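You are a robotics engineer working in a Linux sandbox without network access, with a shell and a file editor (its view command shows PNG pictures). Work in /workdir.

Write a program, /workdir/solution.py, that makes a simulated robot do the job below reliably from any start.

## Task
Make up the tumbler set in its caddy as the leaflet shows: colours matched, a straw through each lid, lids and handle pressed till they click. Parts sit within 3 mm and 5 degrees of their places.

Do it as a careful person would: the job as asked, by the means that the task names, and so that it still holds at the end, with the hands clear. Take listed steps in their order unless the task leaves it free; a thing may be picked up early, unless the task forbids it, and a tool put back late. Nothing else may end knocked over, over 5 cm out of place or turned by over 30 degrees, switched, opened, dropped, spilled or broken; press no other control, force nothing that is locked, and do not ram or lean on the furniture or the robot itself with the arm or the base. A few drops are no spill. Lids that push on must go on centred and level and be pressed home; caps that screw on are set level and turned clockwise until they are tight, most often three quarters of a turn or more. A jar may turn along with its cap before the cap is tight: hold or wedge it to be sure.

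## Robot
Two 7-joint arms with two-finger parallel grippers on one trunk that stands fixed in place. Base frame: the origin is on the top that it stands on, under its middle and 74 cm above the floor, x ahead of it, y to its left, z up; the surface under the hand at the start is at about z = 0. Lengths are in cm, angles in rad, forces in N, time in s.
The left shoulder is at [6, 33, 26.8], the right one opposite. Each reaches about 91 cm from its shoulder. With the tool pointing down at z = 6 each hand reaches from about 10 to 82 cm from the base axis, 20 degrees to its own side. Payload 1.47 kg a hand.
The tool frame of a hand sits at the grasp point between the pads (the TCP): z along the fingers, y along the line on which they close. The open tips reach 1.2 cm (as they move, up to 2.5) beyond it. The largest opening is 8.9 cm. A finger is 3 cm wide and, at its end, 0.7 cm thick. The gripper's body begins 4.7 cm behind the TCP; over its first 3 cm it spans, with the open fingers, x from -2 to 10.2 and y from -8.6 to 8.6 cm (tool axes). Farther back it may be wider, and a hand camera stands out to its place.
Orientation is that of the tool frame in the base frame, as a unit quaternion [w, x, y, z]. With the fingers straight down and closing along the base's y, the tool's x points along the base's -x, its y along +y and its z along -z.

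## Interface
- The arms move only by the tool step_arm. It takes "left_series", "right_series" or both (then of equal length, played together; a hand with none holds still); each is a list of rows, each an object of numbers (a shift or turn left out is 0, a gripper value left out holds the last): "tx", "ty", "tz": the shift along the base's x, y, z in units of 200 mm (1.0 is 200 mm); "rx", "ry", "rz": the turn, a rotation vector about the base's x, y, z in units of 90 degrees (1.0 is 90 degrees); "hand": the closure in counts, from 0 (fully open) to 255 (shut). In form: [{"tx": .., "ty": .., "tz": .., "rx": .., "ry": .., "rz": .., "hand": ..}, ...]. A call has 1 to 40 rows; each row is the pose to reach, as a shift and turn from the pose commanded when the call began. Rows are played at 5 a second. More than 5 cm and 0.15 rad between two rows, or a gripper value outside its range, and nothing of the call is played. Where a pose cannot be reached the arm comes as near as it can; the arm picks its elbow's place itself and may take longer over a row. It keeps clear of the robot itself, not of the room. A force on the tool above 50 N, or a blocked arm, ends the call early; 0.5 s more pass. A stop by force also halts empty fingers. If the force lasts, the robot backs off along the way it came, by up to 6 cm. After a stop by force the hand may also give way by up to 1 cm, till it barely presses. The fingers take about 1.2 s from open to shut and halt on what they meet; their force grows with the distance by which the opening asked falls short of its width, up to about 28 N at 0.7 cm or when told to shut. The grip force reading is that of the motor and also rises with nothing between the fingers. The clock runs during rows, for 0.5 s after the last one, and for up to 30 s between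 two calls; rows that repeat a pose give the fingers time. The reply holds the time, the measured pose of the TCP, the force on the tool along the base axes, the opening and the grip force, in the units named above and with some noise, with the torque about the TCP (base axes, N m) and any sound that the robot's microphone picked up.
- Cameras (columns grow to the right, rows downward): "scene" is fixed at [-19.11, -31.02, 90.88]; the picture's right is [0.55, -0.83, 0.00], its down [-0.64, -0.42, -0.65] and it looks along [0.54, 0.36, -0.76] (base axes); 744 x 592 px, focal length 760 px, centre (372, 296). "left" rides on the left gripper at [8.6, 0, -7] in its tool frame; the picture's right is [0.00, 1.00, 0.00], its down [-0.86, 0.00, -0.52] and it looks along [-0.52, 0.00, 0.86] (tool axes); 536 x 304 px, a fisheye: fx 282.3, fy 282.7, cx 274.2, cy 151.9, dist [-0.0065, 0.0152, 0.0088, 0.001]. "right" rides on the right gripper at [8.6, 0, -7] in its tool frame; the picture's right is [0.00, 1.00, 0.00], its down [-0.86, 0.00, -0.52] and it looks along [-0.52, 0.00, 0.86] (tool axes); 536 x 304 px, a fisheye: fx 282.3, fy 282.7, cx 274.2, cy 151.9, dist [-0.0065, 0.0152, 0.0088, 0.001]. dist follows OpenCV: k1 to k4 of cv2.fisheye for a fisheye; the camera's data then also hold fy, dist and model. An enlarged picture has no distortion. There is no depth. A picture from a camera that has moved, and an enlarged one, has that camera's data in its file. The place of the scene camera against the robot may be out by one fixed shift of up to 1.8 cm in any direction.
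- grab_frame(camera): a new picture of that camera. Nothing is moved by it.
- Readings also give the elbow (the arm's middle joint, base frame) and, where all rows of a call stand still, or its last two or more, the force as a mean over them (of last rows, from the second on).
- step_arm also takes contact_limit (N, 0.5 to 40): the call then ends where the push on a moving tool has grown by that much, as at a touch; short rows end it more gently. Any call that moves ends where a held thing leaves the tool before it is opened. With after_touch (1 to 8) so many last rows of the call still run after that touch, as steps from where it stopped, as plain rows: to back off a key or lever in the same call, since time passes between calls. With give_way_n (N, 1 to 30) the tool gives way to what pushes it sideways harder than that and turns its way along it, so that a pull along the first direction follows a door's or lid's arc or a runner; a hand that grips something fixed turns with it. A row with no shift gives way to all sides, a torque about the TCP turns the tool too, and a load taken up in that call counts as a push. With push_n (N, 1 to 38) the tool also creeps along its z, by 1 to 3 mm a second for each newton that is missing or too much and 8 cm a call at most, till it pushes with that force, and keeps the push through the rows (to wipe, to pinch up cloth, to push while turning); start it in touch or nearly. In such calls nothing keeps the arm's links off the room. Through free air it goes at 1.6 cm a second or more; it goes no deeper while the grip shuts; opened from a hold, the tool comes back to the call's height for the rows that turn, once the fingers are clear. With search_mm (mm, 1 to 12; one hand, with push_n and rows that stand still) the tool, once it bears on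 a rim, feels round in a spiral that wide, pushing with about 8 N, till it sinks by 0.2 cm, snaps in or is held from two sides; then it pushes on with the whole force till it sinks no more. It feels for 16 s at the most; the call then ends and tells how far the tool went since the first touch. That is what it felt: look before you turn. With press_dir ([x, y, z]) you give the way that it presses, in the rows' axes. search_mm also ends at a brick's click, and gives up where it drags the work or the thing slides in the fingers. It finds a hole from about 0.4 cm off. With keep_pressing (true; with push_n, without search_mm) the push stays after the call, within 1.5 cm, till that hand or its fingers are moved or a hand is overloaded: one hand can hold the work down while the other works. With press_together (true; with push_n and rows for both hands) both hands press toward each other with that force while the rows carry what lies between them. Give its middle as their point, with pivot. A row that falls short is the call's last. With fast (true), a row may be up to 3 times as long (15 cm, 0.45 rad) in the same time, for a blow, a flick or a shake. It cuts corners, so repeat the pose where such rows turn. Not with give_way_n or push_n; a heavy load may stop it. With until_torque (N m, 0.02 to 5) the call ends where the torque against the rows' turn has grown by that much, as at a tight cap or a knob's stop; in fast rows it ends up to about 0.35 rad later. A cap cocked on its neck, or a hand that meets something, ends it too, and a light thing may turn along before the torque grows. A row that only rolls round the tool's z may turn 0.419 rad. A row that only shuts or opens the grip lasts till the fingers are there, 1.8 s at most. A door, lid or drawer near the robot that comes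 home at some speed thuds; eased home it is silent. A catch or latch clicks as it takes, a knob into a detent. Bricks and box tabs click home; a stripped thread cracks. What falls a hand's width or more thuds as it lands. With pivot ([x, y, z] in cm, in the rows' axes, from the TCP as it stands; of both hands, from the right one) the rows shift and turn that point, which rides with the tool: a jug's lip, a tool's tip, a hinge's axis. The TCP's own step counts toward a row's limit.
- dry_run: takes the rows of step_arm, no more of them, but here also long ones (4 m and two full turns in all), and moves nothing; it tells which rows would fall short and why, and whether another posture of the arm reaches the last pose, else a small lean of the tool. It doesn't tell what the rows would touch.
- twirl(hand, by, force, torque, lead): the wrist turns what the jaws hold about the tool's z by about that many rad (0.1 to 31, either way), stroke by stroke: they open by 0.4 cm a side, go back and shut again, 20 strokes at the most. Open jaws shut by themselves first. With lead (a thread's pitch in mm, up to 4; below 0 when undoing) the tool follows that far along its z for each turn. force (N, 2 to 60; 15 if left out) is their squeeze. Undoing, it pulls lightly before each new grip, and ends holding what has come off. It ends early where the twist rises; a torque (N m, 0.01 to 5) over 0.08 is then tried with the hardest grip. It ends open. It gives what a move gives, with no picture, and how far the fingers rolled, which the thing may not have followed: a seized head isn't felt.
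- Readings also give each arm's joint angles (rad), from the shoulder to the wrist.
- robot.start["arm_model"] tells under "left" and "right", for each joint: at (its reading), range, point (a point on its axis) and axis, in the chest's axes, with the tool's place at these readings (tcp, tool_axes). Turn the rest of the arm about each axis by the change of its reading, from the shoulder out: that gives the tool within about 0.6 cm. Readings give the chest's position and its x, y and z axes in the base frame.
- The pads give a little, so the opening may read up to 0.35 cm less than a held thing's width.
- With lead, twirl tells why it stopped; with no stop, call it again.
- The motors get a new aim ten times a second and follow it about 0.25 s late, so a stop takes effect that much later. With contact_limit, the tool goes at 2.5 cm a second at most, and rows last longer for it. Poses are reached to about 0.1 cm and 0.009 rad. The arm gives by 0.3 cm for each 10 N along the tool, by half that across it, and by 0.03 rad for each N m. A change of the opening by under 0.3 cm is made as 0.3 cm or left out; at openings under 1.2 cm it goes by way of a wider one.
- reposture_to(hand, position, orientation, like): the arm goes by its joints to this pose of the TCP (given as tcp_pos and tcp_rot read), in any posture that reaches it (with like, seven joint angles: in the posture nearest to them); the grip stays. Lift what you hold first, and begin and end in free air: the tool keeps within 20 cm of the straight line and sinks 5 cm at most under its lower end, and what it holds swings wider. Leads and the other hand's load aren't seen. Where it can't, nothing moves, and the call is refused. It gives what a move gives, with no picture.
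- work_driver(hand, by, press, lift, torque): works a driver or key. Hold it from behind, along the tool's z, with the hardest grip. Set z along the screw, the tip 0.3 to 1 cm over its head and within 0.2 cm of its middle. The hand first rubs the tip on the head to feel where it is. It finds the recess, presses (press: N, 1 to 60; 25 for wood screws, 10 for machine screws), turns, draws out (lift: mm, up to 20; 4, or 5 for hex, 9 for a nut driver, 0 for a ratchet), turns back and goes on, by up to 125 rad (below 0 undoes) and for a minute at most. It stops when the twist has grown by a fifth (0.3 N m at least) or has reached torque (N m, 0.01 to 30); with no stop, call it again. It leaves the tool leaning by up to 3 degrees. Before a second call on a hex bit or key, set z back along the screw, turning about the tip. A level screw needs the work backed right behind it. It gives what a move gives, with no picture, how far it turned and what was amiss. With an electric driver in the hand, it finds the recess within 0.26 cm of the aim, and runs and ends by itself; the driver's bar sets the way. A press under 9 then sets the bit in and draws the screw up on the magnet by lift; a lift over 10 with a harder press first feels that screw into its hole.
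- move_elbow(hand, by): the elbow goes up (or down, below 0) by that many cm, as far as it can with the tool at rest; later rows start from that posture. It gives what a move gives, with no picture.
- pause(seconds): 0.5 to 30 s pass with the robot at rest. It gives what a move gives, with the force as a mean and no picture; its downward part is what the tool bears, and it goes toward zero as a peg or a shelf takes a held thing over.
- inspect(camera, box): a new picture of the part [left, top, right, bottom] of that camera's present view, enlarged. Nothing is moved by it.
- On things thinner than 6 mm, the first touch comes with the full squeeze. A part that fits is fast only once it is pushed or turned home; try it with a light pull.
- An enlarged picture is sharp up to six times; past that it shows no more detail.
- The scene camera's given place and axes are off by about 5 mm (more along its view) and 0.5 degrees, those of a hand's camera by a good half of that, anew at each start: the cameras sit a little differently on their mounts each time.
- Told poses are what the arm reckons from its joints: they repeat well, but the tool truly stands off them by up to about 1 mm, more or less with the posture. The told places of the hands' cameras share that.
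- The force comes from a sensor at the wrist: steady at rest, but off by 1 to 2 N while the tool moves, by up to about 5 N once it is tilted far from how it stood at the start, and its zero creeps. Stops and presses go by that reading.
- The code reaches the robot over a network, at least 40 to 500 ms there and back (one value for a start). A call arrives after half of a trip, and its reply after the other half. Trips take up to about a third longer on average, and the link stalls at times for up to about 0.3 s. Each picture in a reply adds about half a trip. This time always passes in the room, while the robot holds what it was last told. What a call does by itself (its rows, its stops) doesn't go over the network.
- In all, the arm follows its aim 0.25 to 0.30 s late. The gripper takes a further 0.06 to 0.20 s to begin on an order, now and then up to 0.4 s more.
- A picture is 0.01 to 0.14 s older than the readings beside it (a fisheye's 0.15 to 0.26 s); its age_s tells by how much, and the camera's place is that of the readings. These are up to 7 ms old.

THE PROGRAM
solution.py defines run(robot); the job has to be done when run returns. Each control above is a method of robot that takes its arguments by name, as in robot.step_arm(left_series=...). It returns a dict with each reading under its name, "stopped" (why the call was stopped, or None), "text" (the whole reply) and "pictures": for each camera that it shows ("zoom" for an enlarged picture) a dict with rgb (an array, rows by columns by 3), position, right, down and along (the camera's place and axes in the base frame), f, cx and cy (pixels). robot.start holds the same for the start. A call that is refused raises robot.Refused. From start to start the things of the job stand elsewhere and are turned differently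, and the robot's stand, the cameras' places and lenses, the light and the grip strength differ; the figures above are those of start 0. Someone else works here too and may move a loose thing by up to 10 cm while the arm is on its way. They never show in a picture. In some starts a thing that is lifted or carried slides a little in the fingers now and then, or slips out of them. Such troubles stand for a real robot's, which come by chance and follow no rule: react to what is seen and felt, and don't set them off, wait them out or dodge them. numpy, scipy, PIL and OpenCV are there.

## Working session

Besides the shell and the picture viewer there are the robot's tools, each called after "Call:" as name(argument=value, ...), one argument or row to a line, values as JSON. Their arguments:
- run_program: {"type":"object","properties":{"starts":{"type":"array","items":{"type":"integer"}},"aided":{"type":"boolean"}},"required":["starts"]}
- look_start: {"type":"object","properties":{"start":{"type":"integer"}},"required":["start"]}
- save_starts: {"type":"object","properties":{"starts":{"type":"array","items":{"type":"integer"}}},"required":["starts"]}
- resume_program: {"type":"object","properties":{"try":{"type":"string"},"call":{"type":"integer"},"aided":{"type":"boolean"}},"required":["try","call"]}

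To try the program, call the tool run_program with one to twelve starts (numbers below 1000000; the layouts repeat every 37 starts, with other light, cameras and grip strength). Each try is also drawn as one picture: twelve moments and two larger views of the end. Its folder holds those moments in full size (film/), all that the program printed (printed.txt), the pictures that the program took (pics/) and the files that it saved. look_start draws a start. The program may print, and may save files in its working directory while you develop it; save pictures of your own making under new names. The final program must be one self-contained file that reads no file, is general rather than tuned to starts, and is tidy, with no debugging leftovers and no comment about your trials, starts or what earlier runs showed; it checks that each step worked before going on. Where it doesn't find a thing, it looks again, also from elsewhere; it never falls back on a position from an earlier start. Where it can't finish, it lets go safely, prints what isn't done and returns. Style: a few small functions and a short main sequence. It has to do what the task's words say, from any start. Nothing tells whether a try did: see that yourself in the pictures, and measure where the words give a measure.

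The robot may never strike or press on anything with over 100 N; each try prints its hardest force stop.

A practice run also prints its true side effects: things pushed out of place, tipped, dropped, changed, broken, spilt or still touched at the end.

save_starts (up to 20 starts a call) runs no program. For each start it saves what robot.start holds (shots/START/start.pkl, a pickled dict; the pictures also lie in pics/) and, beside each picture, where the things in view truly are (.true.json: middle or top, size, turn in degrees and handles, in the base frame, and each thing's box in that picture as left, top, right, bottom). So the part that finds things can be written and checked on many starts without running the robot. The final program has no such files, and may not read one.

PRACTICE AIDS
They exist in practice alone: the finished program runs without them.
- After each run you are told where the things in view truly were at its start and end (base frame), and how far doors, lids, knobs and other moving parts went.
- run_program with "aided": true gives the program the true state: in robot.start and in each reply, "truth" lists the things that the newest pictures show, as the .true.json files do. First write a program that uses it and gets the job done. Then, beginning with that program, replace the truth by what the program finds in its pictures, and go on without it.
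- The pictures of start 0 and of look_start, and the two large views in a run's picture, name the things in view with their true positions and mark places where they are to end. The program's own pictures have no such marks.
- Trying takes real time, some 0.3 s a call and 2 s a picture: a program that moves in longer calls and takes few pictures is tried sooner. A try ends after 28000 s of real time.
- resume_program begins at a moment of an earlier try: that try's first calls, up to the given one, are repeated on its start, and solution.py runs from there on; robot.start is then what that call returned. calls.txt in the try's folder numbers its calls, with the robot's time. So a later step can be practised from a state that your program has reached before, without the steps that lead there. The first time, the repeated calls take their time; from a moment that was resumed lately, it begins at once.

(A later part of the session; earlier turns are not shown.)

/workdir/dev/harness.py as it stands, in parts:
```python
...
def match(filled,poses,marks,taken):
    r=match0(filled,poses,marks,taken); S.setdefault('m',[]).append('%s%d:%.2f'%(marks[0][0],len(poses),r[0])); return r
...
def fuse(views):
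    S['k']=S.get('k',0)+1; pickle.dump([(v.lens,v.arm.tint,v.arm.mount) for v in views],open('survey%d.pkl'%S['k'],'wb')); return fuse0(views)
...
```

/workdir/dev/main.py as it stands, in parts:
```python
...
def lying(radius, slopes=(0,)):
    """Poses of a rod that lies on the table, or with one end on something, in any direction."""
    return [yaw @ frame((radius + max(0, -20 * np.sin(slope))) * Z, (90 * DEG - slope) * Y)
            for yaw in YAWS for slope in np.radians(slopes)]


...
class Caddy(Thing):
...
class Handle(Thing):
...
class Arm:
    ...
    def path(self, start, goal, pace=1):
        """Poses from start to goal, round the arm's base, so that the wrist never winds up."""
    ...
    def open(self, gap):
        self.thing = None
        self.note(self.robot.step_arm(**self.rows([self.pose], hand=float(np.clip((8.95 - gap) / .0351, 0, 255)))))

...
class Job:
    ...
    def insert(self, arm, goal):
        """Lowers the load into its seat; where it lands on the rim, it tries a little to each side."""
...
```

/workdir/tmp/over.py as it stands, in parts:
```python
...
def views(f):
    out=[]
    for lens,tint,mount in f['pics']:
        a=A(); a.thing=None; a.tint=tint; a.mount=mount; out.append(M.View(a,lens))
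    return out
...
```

View /workdir/runs/019_start35/film.png

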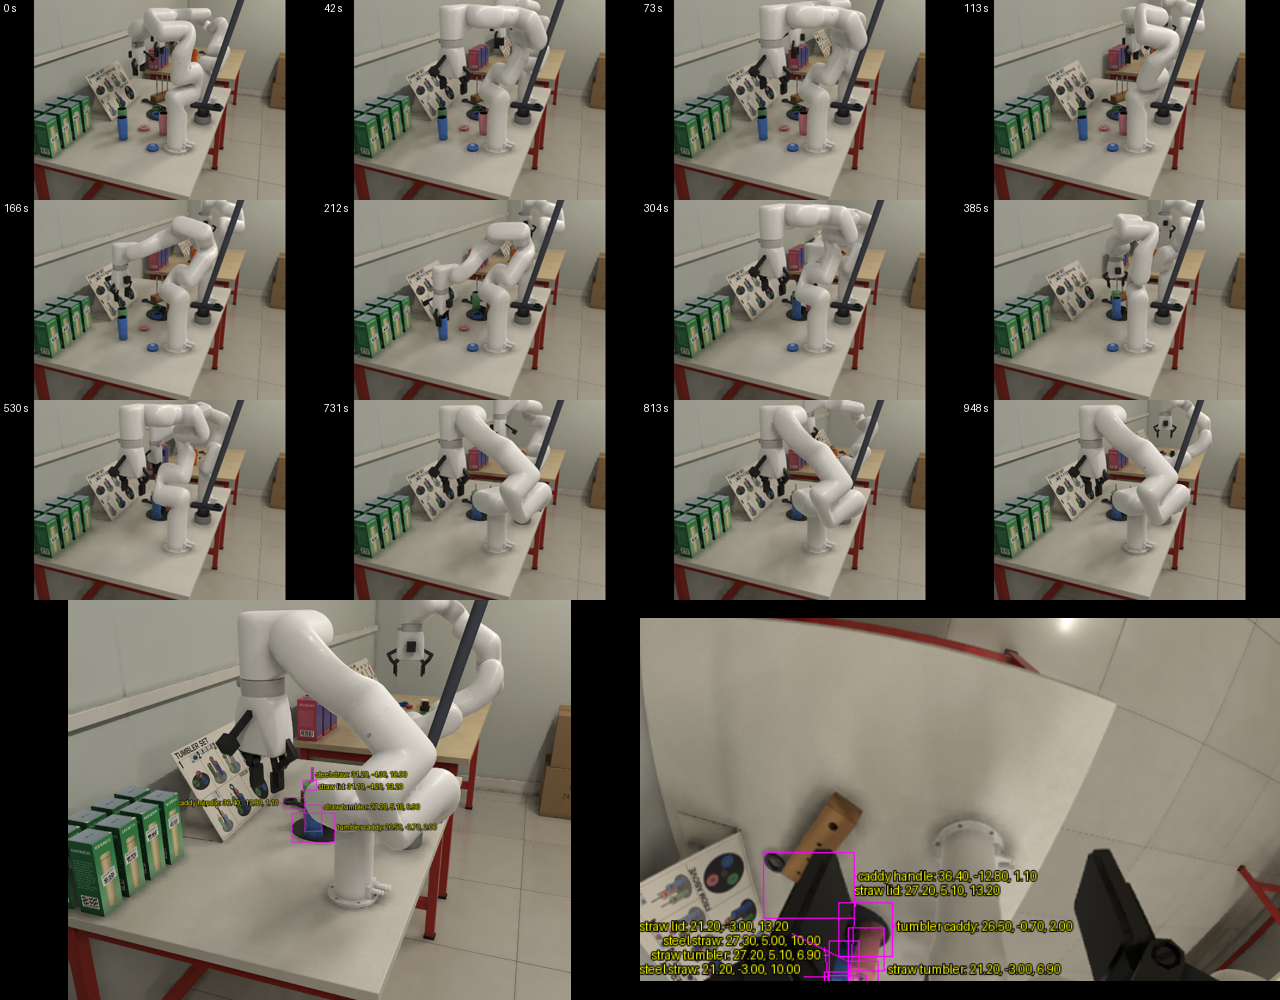

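View /workdir/runs/019_start10/film.png

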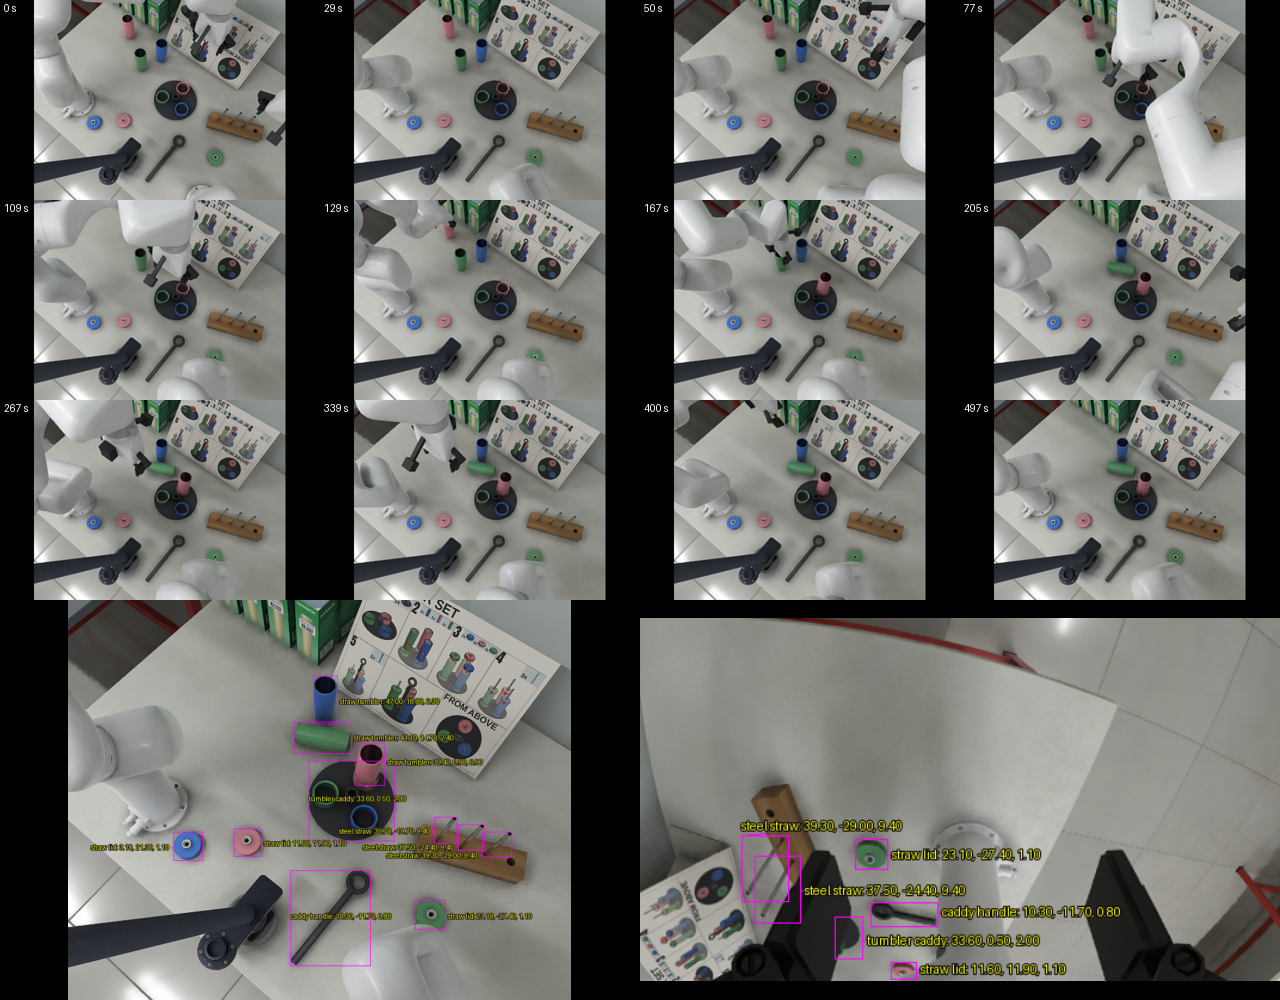

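```bash
cd /workdir && python tmp/over.py runs/019_start20 53 54 55 57 && cp tmp/a.png tmp/b.png && python tmp/over.py runs/019_start2 53 56 57 59 && python -c "
import cv2,numpy as np
cv2.imwrite('tmp/a.png',np.vstack([cv2.imread('tmp/b.png'),cv2.imread('tmp/a.png')]))"; head -14 runs/019_start35/log.txt | cut -c1-220; grep -h "scores" runs/019_start*/log.txt runs/018*/log.txt | grep spot | grep "pink1.*pink1" | cut -c1-170; ls runs/019_start35/*.pkl
```

```text
   0     0 survey
  29    60   fit#1 locate_caddy q0.14 d[-0.36  0.09  0.  ] t[0.  0.  1.7] -> [26.37 -0.95  0.  ]
  29    60 calibrate right
  41    80   fit#2 locate_caddy q0.91 d[-0.02 -0.06  0.  ] t[0.  0.  0.4] -> [26.36 -0.89  0.  ]
  41    80     mount [ 0.27  0.26 -0.49] [ 0.05  0.   -0.02]
  41    80 calibrate left
  56   107   fit#3 locate_caddy q0.87 d[ 0.03 -0.1   0.  ] t[0.  0.  0.3] -> [26.3  -0.81  0.  ]
  56   107     mount [-0.2  -0.06  0.21] [ 0.07 -0.44 -0.46]
  56   107   fit#4 survey q0.14 d[-0.07  0.78  0.5 ] t[0.6 2.1 6.5] -> [54.57 55.22  6.89]
  56   107     pt:(16.5,22.5) gt:(39.5,25.0) bt:(34.5,35.0) pl:(28.5,21.0) gl:(20.0,-27.5) bl:(16.5,38.5) ps:(37.0,-20.5) gs:(34.5,-25.0) bs:(32.0,-29.5) hh:(54.6,55.2 ax[ 0.93 -0.11 -0.34])
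  56   107     scores dark120:1.04 dark600:0.65 pink1:1.03 green1:0.94 blue1:0.94 pink1:1.25 green1:1.15 blue1:0.97 spot1:0.85 spot1:0.80 spot1:0.79
  56   107 pick pink tumbler
  62   125   fit#5 pick q0.71 d[ 0.05 -0.06  0.  ] t[0. 0. 0.] -> [16.55 22.44  0.  ]
  64   130   fit#6 pick q0.81 d[-0.02 -0.01  0.  ] t[0. 0. 0.] -> [16.53 22.44  0.  ]
  55   103     scores dark120:1.27 dark600:0.91 pink1:0.97 green1:0.94 blue1:0.83 pink1:1.19 green1:1.20 blue1:0.73 spot1:0.84 spot1:0.83 spot1:0.79
  56   108     scores dark120:1.10 dark600:0.86 pink1:1.02 green1:1.00 blue1:0.96 pink1:1.11 green1:1.14 blue1:1.18 spot1:0.84 spot1:0.83 spot1:0.78
  55   114     scores dark120:1.18 dark600:0.73 pink1:1.05 green1:1.00 blue1:0.93 pink1:1.04 green1:0.91 blue1:1.18 spot1:0.66 spot1:0.66 spot1:0.66
  56   104     scores dark120:1.07 dark600:0.74 pink1:1.01 green1:1.01 blue1:0.95 pink1:1.02 green1:1.00 blue1:1.26 spot1:0.86 spot1:0.82 spot1:0.75
  55   125     scores dark120:1.31 dark600:0.87 pink1:0.94 green1:0.99 blue1:0.98 pink1:1.17 green1:1.16 blue1:1.14 spot1:0.78 spot1:0.76 spot1:0.59
  55   110     scores dark120:1.18 dark600:0.92 pink1:0.99 green1:1.03 blue1:0.85 pink1:1.20 green1:0.82 blue1:0.94 spot1:0.80 spot1:0.78 spot1:0.76
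  55   117     scores dark120:1.20 dark600:0.88 pink1:0.97 green1:1.04 blue1:0.98 pink1:1.25 green1:1.12 blue1:1.10 spot1:0.86 spot1:0.86 spot1:0.85
  56   120     scores dark120:1.14 dark600:0.88 pink1:0.75 green1:0.99 blue1:1.00 pink1:1.21 green1:1.17 blue1:1.21 spot1:0.81 spot1:0.74 spot1:0.74
 102   217     scores dark120:1.18 dark600:0.91 pink1:0.43 pink120:1.58 green1:1.00 blue1:1.00 pink1:1.20 green1:1.06 blue1:1.22 spot1:0.82 spot1:0.82 spot1:0.74
  55   114     scores dark120:1.14 dark600:0.90 pink1:1.01 green1:1.01 blue1:0.87 pink1:1.12 green1:1.22 blue1:1.15 spot1:0.81 spot1:0.79 spot1:0.79
  56   107     scores dark120:1.04 dark600:0.65 pink1:1.03 green1:0.94 blue1:0.94 pink1:1.25 green1:1.15 blue1:0.97 spot1:0.85 spot1:0.80 spot1:0.79
  57   106     scores dark120:1.23 dark600:0.91 pink1:0.89 green1:0.97 blue1:0.69 pink1:1.22 green1:1.18 blue1:0.94 spot1:0.84 spot1:0.84 spot1:0.81
  57   134     scores dark120:1.07 dark600:0.88 pink1:0.99 green1:0.92 blue1:0.98 pink1:1.18 green1:1.20 blue1:1.20 spot1:0.84 spot1:0.83 spot1:0.82
  55   113     scores dark120:1.05 dark600:0.89 pink1:0.99 green1:0.80 blue1:1.03 pink1:1.01 green1:1.19 blue1:1.13 spot1:0.74 spot1:0.73 spot1:0.67
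  56   105     scores dark120:1.08 dark600:0.74 pink1:1.00 green1:1.00 blue1:0.95 pink1:1.02 green1:1.00 blue1:1.26 spot1:0.86 spot1:0.80 spot1:0.74
  56   122     scores dark120:1.28 dark600:0.93 pink1:0.93 green1:0.90 blue1:0.97 pink1:1.24 green1:1.17 blue1:0.98 spot1:0.81 spot1:0.81 spot1:0.81
  57   108     scores dark120:1.22 dark600:0.91 pink1:0.89 green1:0.96 blue1:0.69 pink1:1.22 green1:1.17 blue1:0.95 spot1:0.84 spot1:0.83 spot1:0.82
runs/019_start35/fits.pkl
runs/019_start35/survey1.pkl
runs/019_start35/survey2.pkl
runs/019_start35/survey3.pkl
runs/019_start35/survey4.pkl
runs/019_start35/survey5.pkl
runs/019_start35/survey6.pkl
```

View /workdir/tmp/a.png

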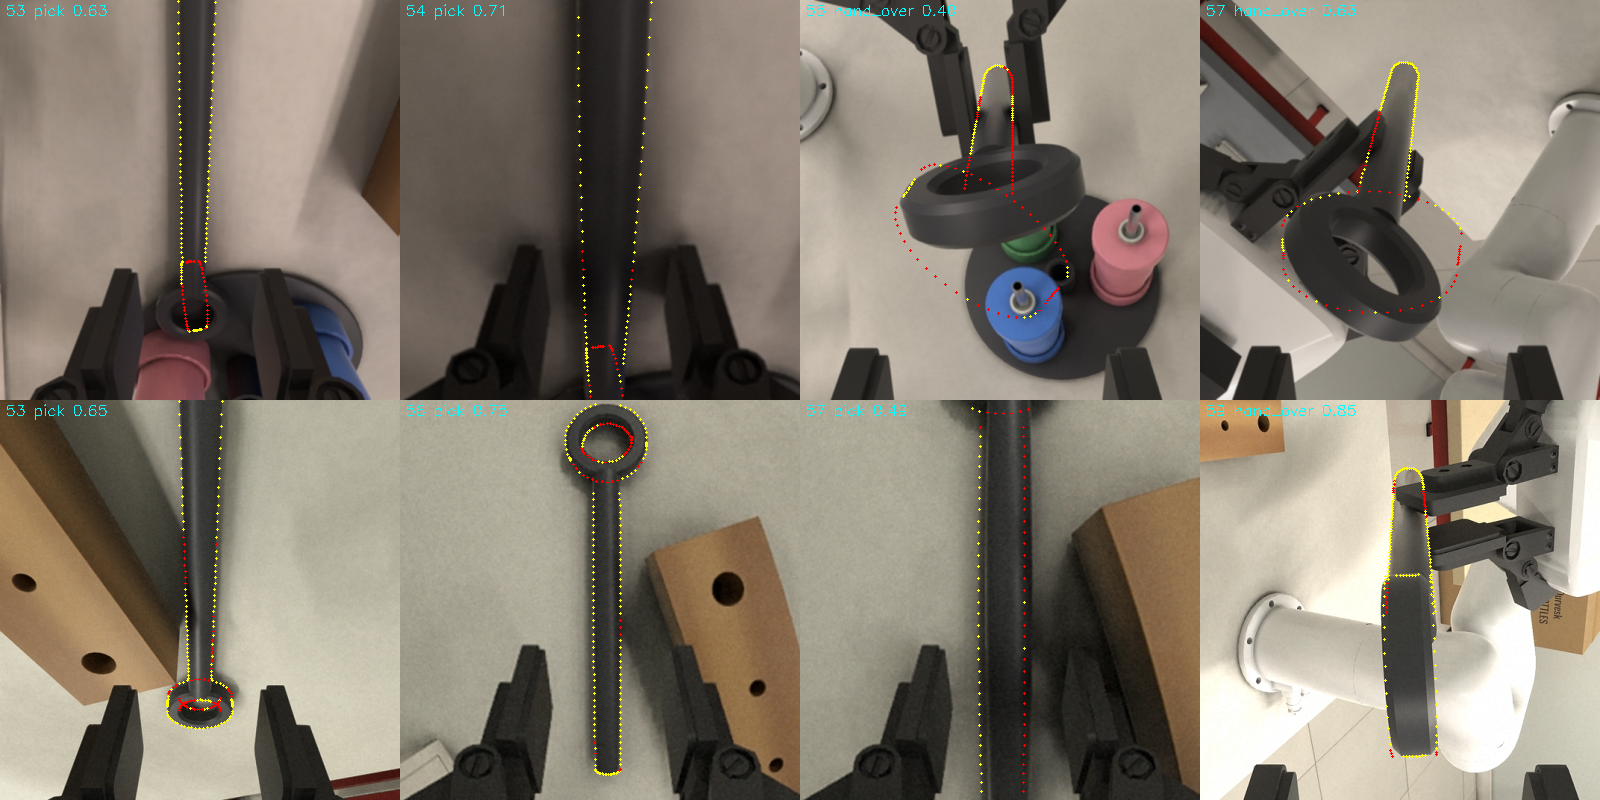

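```bash
cd /workdir && cat tmp/truth.py; cat > tmp/d1.py <<'EOF'
import sys,pickle,glob,cv2,numpy as np
sys.path.insert(0,'/workdir/dev'); sys.path.insert(0,'/workdir/tmp'); import main as M, over
np.set_printoptions(precision=2,suppress=True,linewidth=170)
def load(run,k=2): return over.views(dict(pics=pickle.load(open(f'{run}/survey{k}.pkl','rb'))))
if __name__=='__main__':
    ims=[]
    for st in (35,20,2,17):
        V=load(f'runs/019_start{st}'); F=M.fuse(V); h=M.Handle(M.Caddy().socket)
        im=cv2.resize((F[4,:,:,0]*255).astype(np.uint8),None,fx=2,fy=2)[::-1,::-1]; ims.append(im)
        for sl in (0,9,18,-9,-18):
            s,P=M.match(F,M.lying(.8,(sl,)),h.rests[0][1],()); print(st,sl,'%.2f'%s,P[:3,3],P[:3,2])
    cv2.imwrite('tmp/a.png',np.vstack([np.hstack(ims[:2]),np.hstack(ims[2:])]))
EOF
python tmp/d1.py
```

```text
import json, pickle, numpy as np
def truth(i):
    out=[]
    for c in ['scene','left','right']:
        for t in json.load(open(f'/workdir/shots/{i}/pics/000_{c}.true.json'))['things']:
            if not any(o['name']==t['name'] and np.allclose(o['centre'],t['centre'],atol=0.2) for o in out): out.append(t)
    return out
if __name__=='__main__':
  for i in range(37):
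    T=truth(i); d=pickle.load(open(f'/workdir/shots/{i}/start.pkl','rb'))
    g=lambda n:[t for t in T if t['name']==n]
    f=lambda ts:' '.join('(%.0f,%.0f)'%tuple(t['centre'][:2]) for t in ts)
    fy=lambda ts:' '.join('(%.0f,%.0f,y%d,t%d)'%(*t['centre'][:2],t['yaw'],t['tilt']) for t in ts)
    print(i,'cad',fy(g('tumbler caddy')),'tum',f(g('straw tumbler')),'lid',f(g('straw lid')),'h',fy(g('caddy handle')),'blk',fy(g('straw block')),'leaf',fy(g('tumbler leaflet')), 'z',g('tumbler caddy')[0]['foot_top_z'][0])
35 0 0.59 [ 43.5 -16.    0.8] [-0.91  0.41  0.  ]
35 9 0.51 [ 43.  -16.5   0.8] [-0.86  0.49  0.16]
35 18 0.51 [58.  54.   0.8] [ 0.95 -0.1   0.31]
35 -9 0.60 [56.   55.    3.93] [ 0.98 -0.15 -0.16]
35 -18 0.65 [54.   54.5   6.98] [ 0.95 -0.1  -0.31]
20 0 0.87 [ 44.5 -19.    0.8] [-0.21  0.98  0.  ]
20 9 0.64 [ 45.  -18.    0.8] [-0.31  0.94  0.16]
20 18 0.55 [58.  55.   0.8] [ 0.95 -0.05  0.31]
20 -9 0.64 [ 44.5  -19.     3.93] [-0.21  0.97 -0.16]
20 -18 0.69 [55.   48.5   6.98] [ 0.85 -0.43 -0.31]
2 0 0.74 [ 43.  -26.    0.8] [-0.45 -0.89  0.  ]
2 9 0.54 [ 42.5 -26.    0.8] [-0.45 -0.88  0.16]
2 18 0.50 [58.5 54.   0.8] [ 0.95 -0.1   0.31]
2 -9 0.60 [ 42.5  -26.5    3.93] [-0.45 -0.88 -0.16]
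2 -18 0.64 [54.5  47.    6.98] [ 0.87 -0.39 -0.31]
17 0 0.73 [ 33.5 -12.5   0.8] [ 0.16 -0.99  0.  ]
17 9 0.60 [53.  58.5  0.8] [0.98 0.1  0.16]
17 18 0.65 [53.  59.   0.8] [0.95 0.05 0.31]
17 -9 0.66 [51.5  51.    3.93] [ 0.94 -0.31 -0.16]
17 -18 0.72 [50.   52.    6.98] [ 0.89 -0.34 -0.31]
```

View /workdir/tmp/a.png

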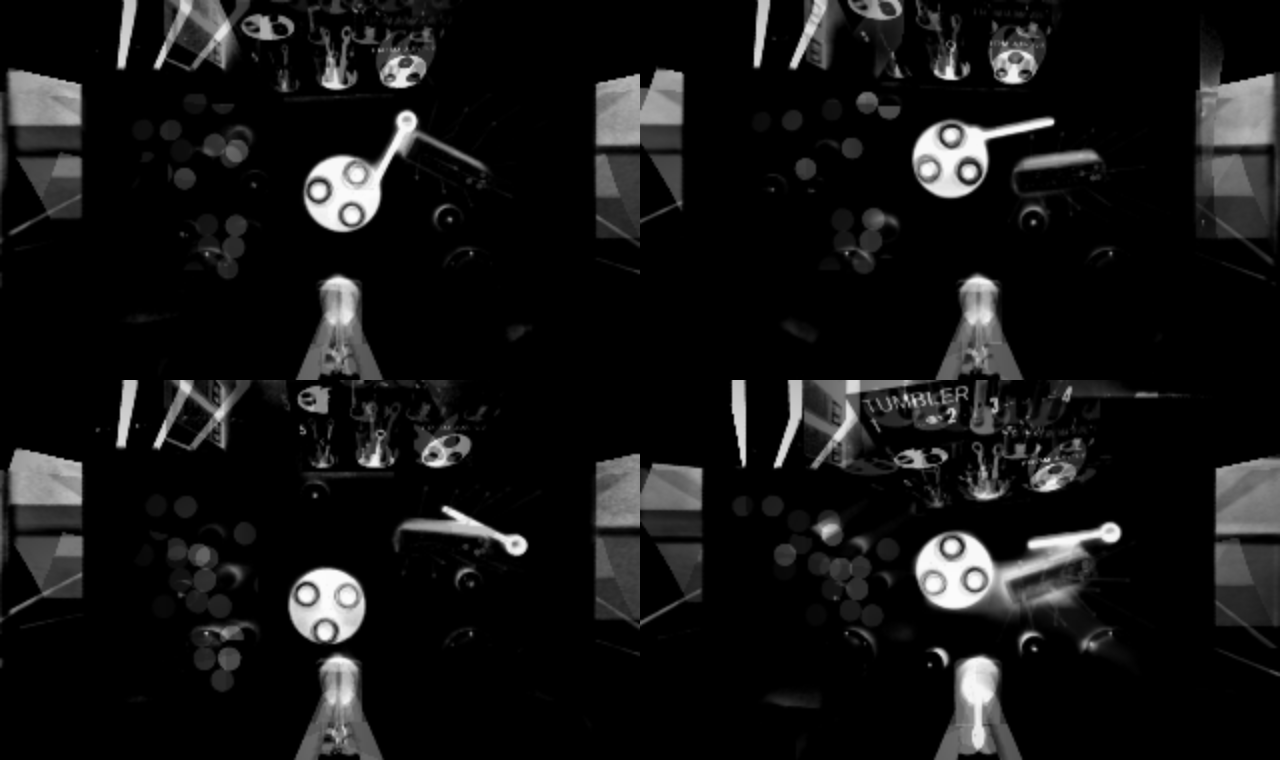

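```bash
cd /workdir && cp dev/main.py dev/main_019.py && sed -n '/^class Job/,$p' dev/main.py | sed -n 1,135p
```

```text
class Job:
    def __init__(self, robot):
        self.arms = [Arm(robot, 'left'), Arm(robot, 'right')]
        self.caddy, self.wood = Caddy(), np.zeros((0, 3))
        self.tumblers = [Tumbler(colour, ring) for colour, ring in self.caddy.rings.items()]
        self.lids = [Lid(*pair) for pair in zip(RING_ANGLES, self.tumblers)]
        self.straws = [Straw(*pair) for pair in zip(RING_ANGLES, self.lids)]
        self.handle = Handle(self.caddy.socket)
        self.parts = [*self.tumblers, *self.lids, *self.straws, self.handle]
        self.things = [self.caddy, self.caddy.socket, *self.caddy.rings.values(), *self.parts]
        self.calibrated = False

    def other(self, arm):
        return self.arms[arm is self.arms[0]]

    def use(self, arm):
        """Makes room for this arm."""
        self.other(arm).park()
        return arm

    # ---- finding things

    def survey(self):
        """Looks over the whole table with both hands and finds what is not yet in the caddy."""
        views = []
        for arm in self.arms:
            arm.rise()
        for arm in self.arms:
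            for x, y, heading in SURVEY:
                self.use(arm).travel(pointing((x, y * arm.sign, 42), heading * DEG * arm.sign))
                views.append(arm.look())
        filled = fuse(views)
        self.caddy.pose = detect(filled, self.caddy)
        if self.caddy.pose is None:
            raise Miss('the caddy is not to be seen')
        self.locate_caddy(views, 1.5)
        if not self.calibrated:
            for arm in self.arms[::-1]:
                self.calibrate(arm)
            filled, self.calibrated = fuse(views), True
        self.wood = np.argwhere(filled[SHADES.index('wood'), ..., 3:4] > .7) * CELL + CORNER + 3.5 * Z
        taken = list(at(self.caddy.pose, np.r_[hoop(2, 0), hoop(6, 0)]))
        for part in [self.handle, *self.parts[:-1]]:
            if not part.seated and all(arm.thing is not part for arm in self.arms):
                part.pose = detect(filled, part, taken if part is not self.handle else ())
                if part.pose is not None:
                    taken += list(at(part.pose, lattice([0], [0], np.arange(0, part.top, 2))))
                    if not stands(part.pose):
                        near = sorted(views, key=lambda view: norm(view.pose[:3, 3] - at(part.pose, part.top * Z)))
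                        part.pose = best_fit(near[:5], part.tubes, part.guesses(part.pose, 1), FREE)[0]

    def locate_caddy(self, views, reach, mount_slack=(0,) * 6):
        """Fits the caddy with all that is seated in it."""
        self.follow()
        tubes = [tube._replace(pose=inv(self.caddy.pose) @ thing.pose @ tube.pose) for thing in self.things
                 if thing.seated or thing is self.caddy for tube in thing.tubes]
        self.caddy.pose, share = fit(views, tubes, self.caddy.pose, TURNING, reach, mount_slack)
        self.follow()
        return share

    def follow(self):
        for thing in self.things:
            if thing.seated:
                thing.pose = thing.seat

    def calibrate(self, arm):
        """Finds how the arm's camera sits on its hand, from views all round the caddy."""
        centre, views = self.caddy.pose[:3, 3], []
        azimuth = arm.polar(self.caddy.pose)[1]
        for roll, height, slant in ((130, 30, .36), (45, 38, .27), (-45, 30, .53), (-130, 36, .36)):
            heading = azimuth + roll * DEG * arm.sign
            poses = [arm.aimed(pointing(height * Z, heading, lean), centre, Z - slant * X) for lean in LEANS]
            for pose in poses:
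                if arm.strain(pose) < np.inf and self.use(arm).can(pose):
                    arm.travel(pose)
                    views.append(arm.look(at(self.caddy.pose, self.caddy.skin)))
                    break
        if len(views) < 2 or self.locate_caddy(views, 1, (.3, .3, .3, .006, .006, .006)) < .4:
            arm.mount = np.eye(4)
            raise Miss('the caddy is not where it should be')

    # ---- choosing how to stand

    def crowding(self, arm, pose, balls, thing):
        """0 where the balls of a hand have room, more the nearer they come to anything but the thing."""
        tops = [MAST, self.wood, hoop(6, 30, 24) + arm.base, hoop(14, 70, 48) + self.other(arm).base]
        tops = np.concatenate(tops + [at(other.pose, other.skin) for other in self.things
                                      if other is not thing and other.pose is not None])
        centres, radii = at(pose, balls[:, :3]), balls[:, 3]
        tops = tops[((tops > centres.min(0) - 8) & (tops < centres.max(0) + 8))[:, :2].all(1)]
        offsets = centres[:, None] - tops
        offsets[..., 2] = offsets[..., 2].clip(0)
        room = (norm(offsets, axis=2) - radii[:, None]).min(initial=9)
        # The leaflet and the boxes stand somewhere behind the parts.
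        backdrop = np.minimum(max(44, pose[0, 3] + 4) + centres[:, 2] / 1.9, max(52, pose[0, 3] + 5))
        behind = np.maximum(backdrop - centres[:, 0], centres[:, 2] - 19) - radii
        return 2 * max(0, 2 - room) ** 2 + .5 * max(0, 1 - behind.min()) ** 2

    def ranked(self, options, balls, thing, grasp=None):
        """The options (cost, arm, pose) that are in reach, from above too, the best first."""
        costs = [cost + arm.strain(pose) + arm.strain(arm.clear(pose, thing, inv(pose) @ thing.pose if grasp is None else grasp))
                 for cost, arm, pose in options]
        costs = [cost + self.crowding(arm, pose, balls, thing) if cost < np.inf else cost for cost, (_, arm, pose) in zip(costs, options)]
        return [options[i][1:] for i in np.argsort(costs) if costs[i] < np.inf]

    def grips(self, thing, width):
        """Options for taking the thing as it rests."""
        if stands(thing.pose):
            ways = [(0, at(thing.pose, thing.hold * Z), heading) for heading in HEADINGS]
        else:
            along = np.arctan2(thing.pose[1, 2], thing.pose[0, 2])
            ways = [(1 - 2 * share, at(thing.pose, share * thing.top * Z) + Z, along + flip)
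                    for share in (.3, .4, .5) for flip in (0, np.pi)]
        for arm, lean, (cost, place, heading) in product(self.arms, LEANS, ways):
            floor = .2 + tip(width) * np.cos(lean) + 1.5 * abs(np.sin(lean))
            yield cost + 3 * abs(lean), arm, pointing(np.r_[place[:2], max(place[2], floor)], heading, lean)

    def puts(self, arm, thing, grasp):
        """Poses of the arm that seat the thing held thus."""
        options = [(0, arm, thing.seat @ spin(turn) @ inv(grasp)) for turn in thing.turns]
        return [pose for _, pose in self.ranked(options, hand(thing.width + 1.6), thing, grasp)]

    def meetings(self, giver, thing, grasp):
        """Poses (giver, taker) in which the other arm can take the thing by its top."""
        taker, found = self.other(giver), []
        for turn in thing.turns:
            grips = inv(grasp), pointing(thing.hold * Z, turn + 90 * DEG)
            ways = [grip[:3, 2] for grip in grips]
            level = Rotation.align_vectors([-Z, giver.sign * Y], [ways[0] + ways[1], ways[1] - ways[0]])[0]
            pose = frame(MEETING, level.as_rotvec()) @ frame(-(grips[0] + grips[1])[:3, 3] / 2)
            give, take = (pose @ grip for grip in grips)
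            balls = hand(4)
            apart = norm(at(give, balls[:, :3])[:, None] - at(take, balls[:, :3]), axis=2) - balls[:, 3:] - balls[:, 3]
            cost = giver.strain(give) + taker.strain(take)
            if cost < np.inf and apart.min() > 1.5 and self.puts(taker, thing, inv(grips[1])):
```

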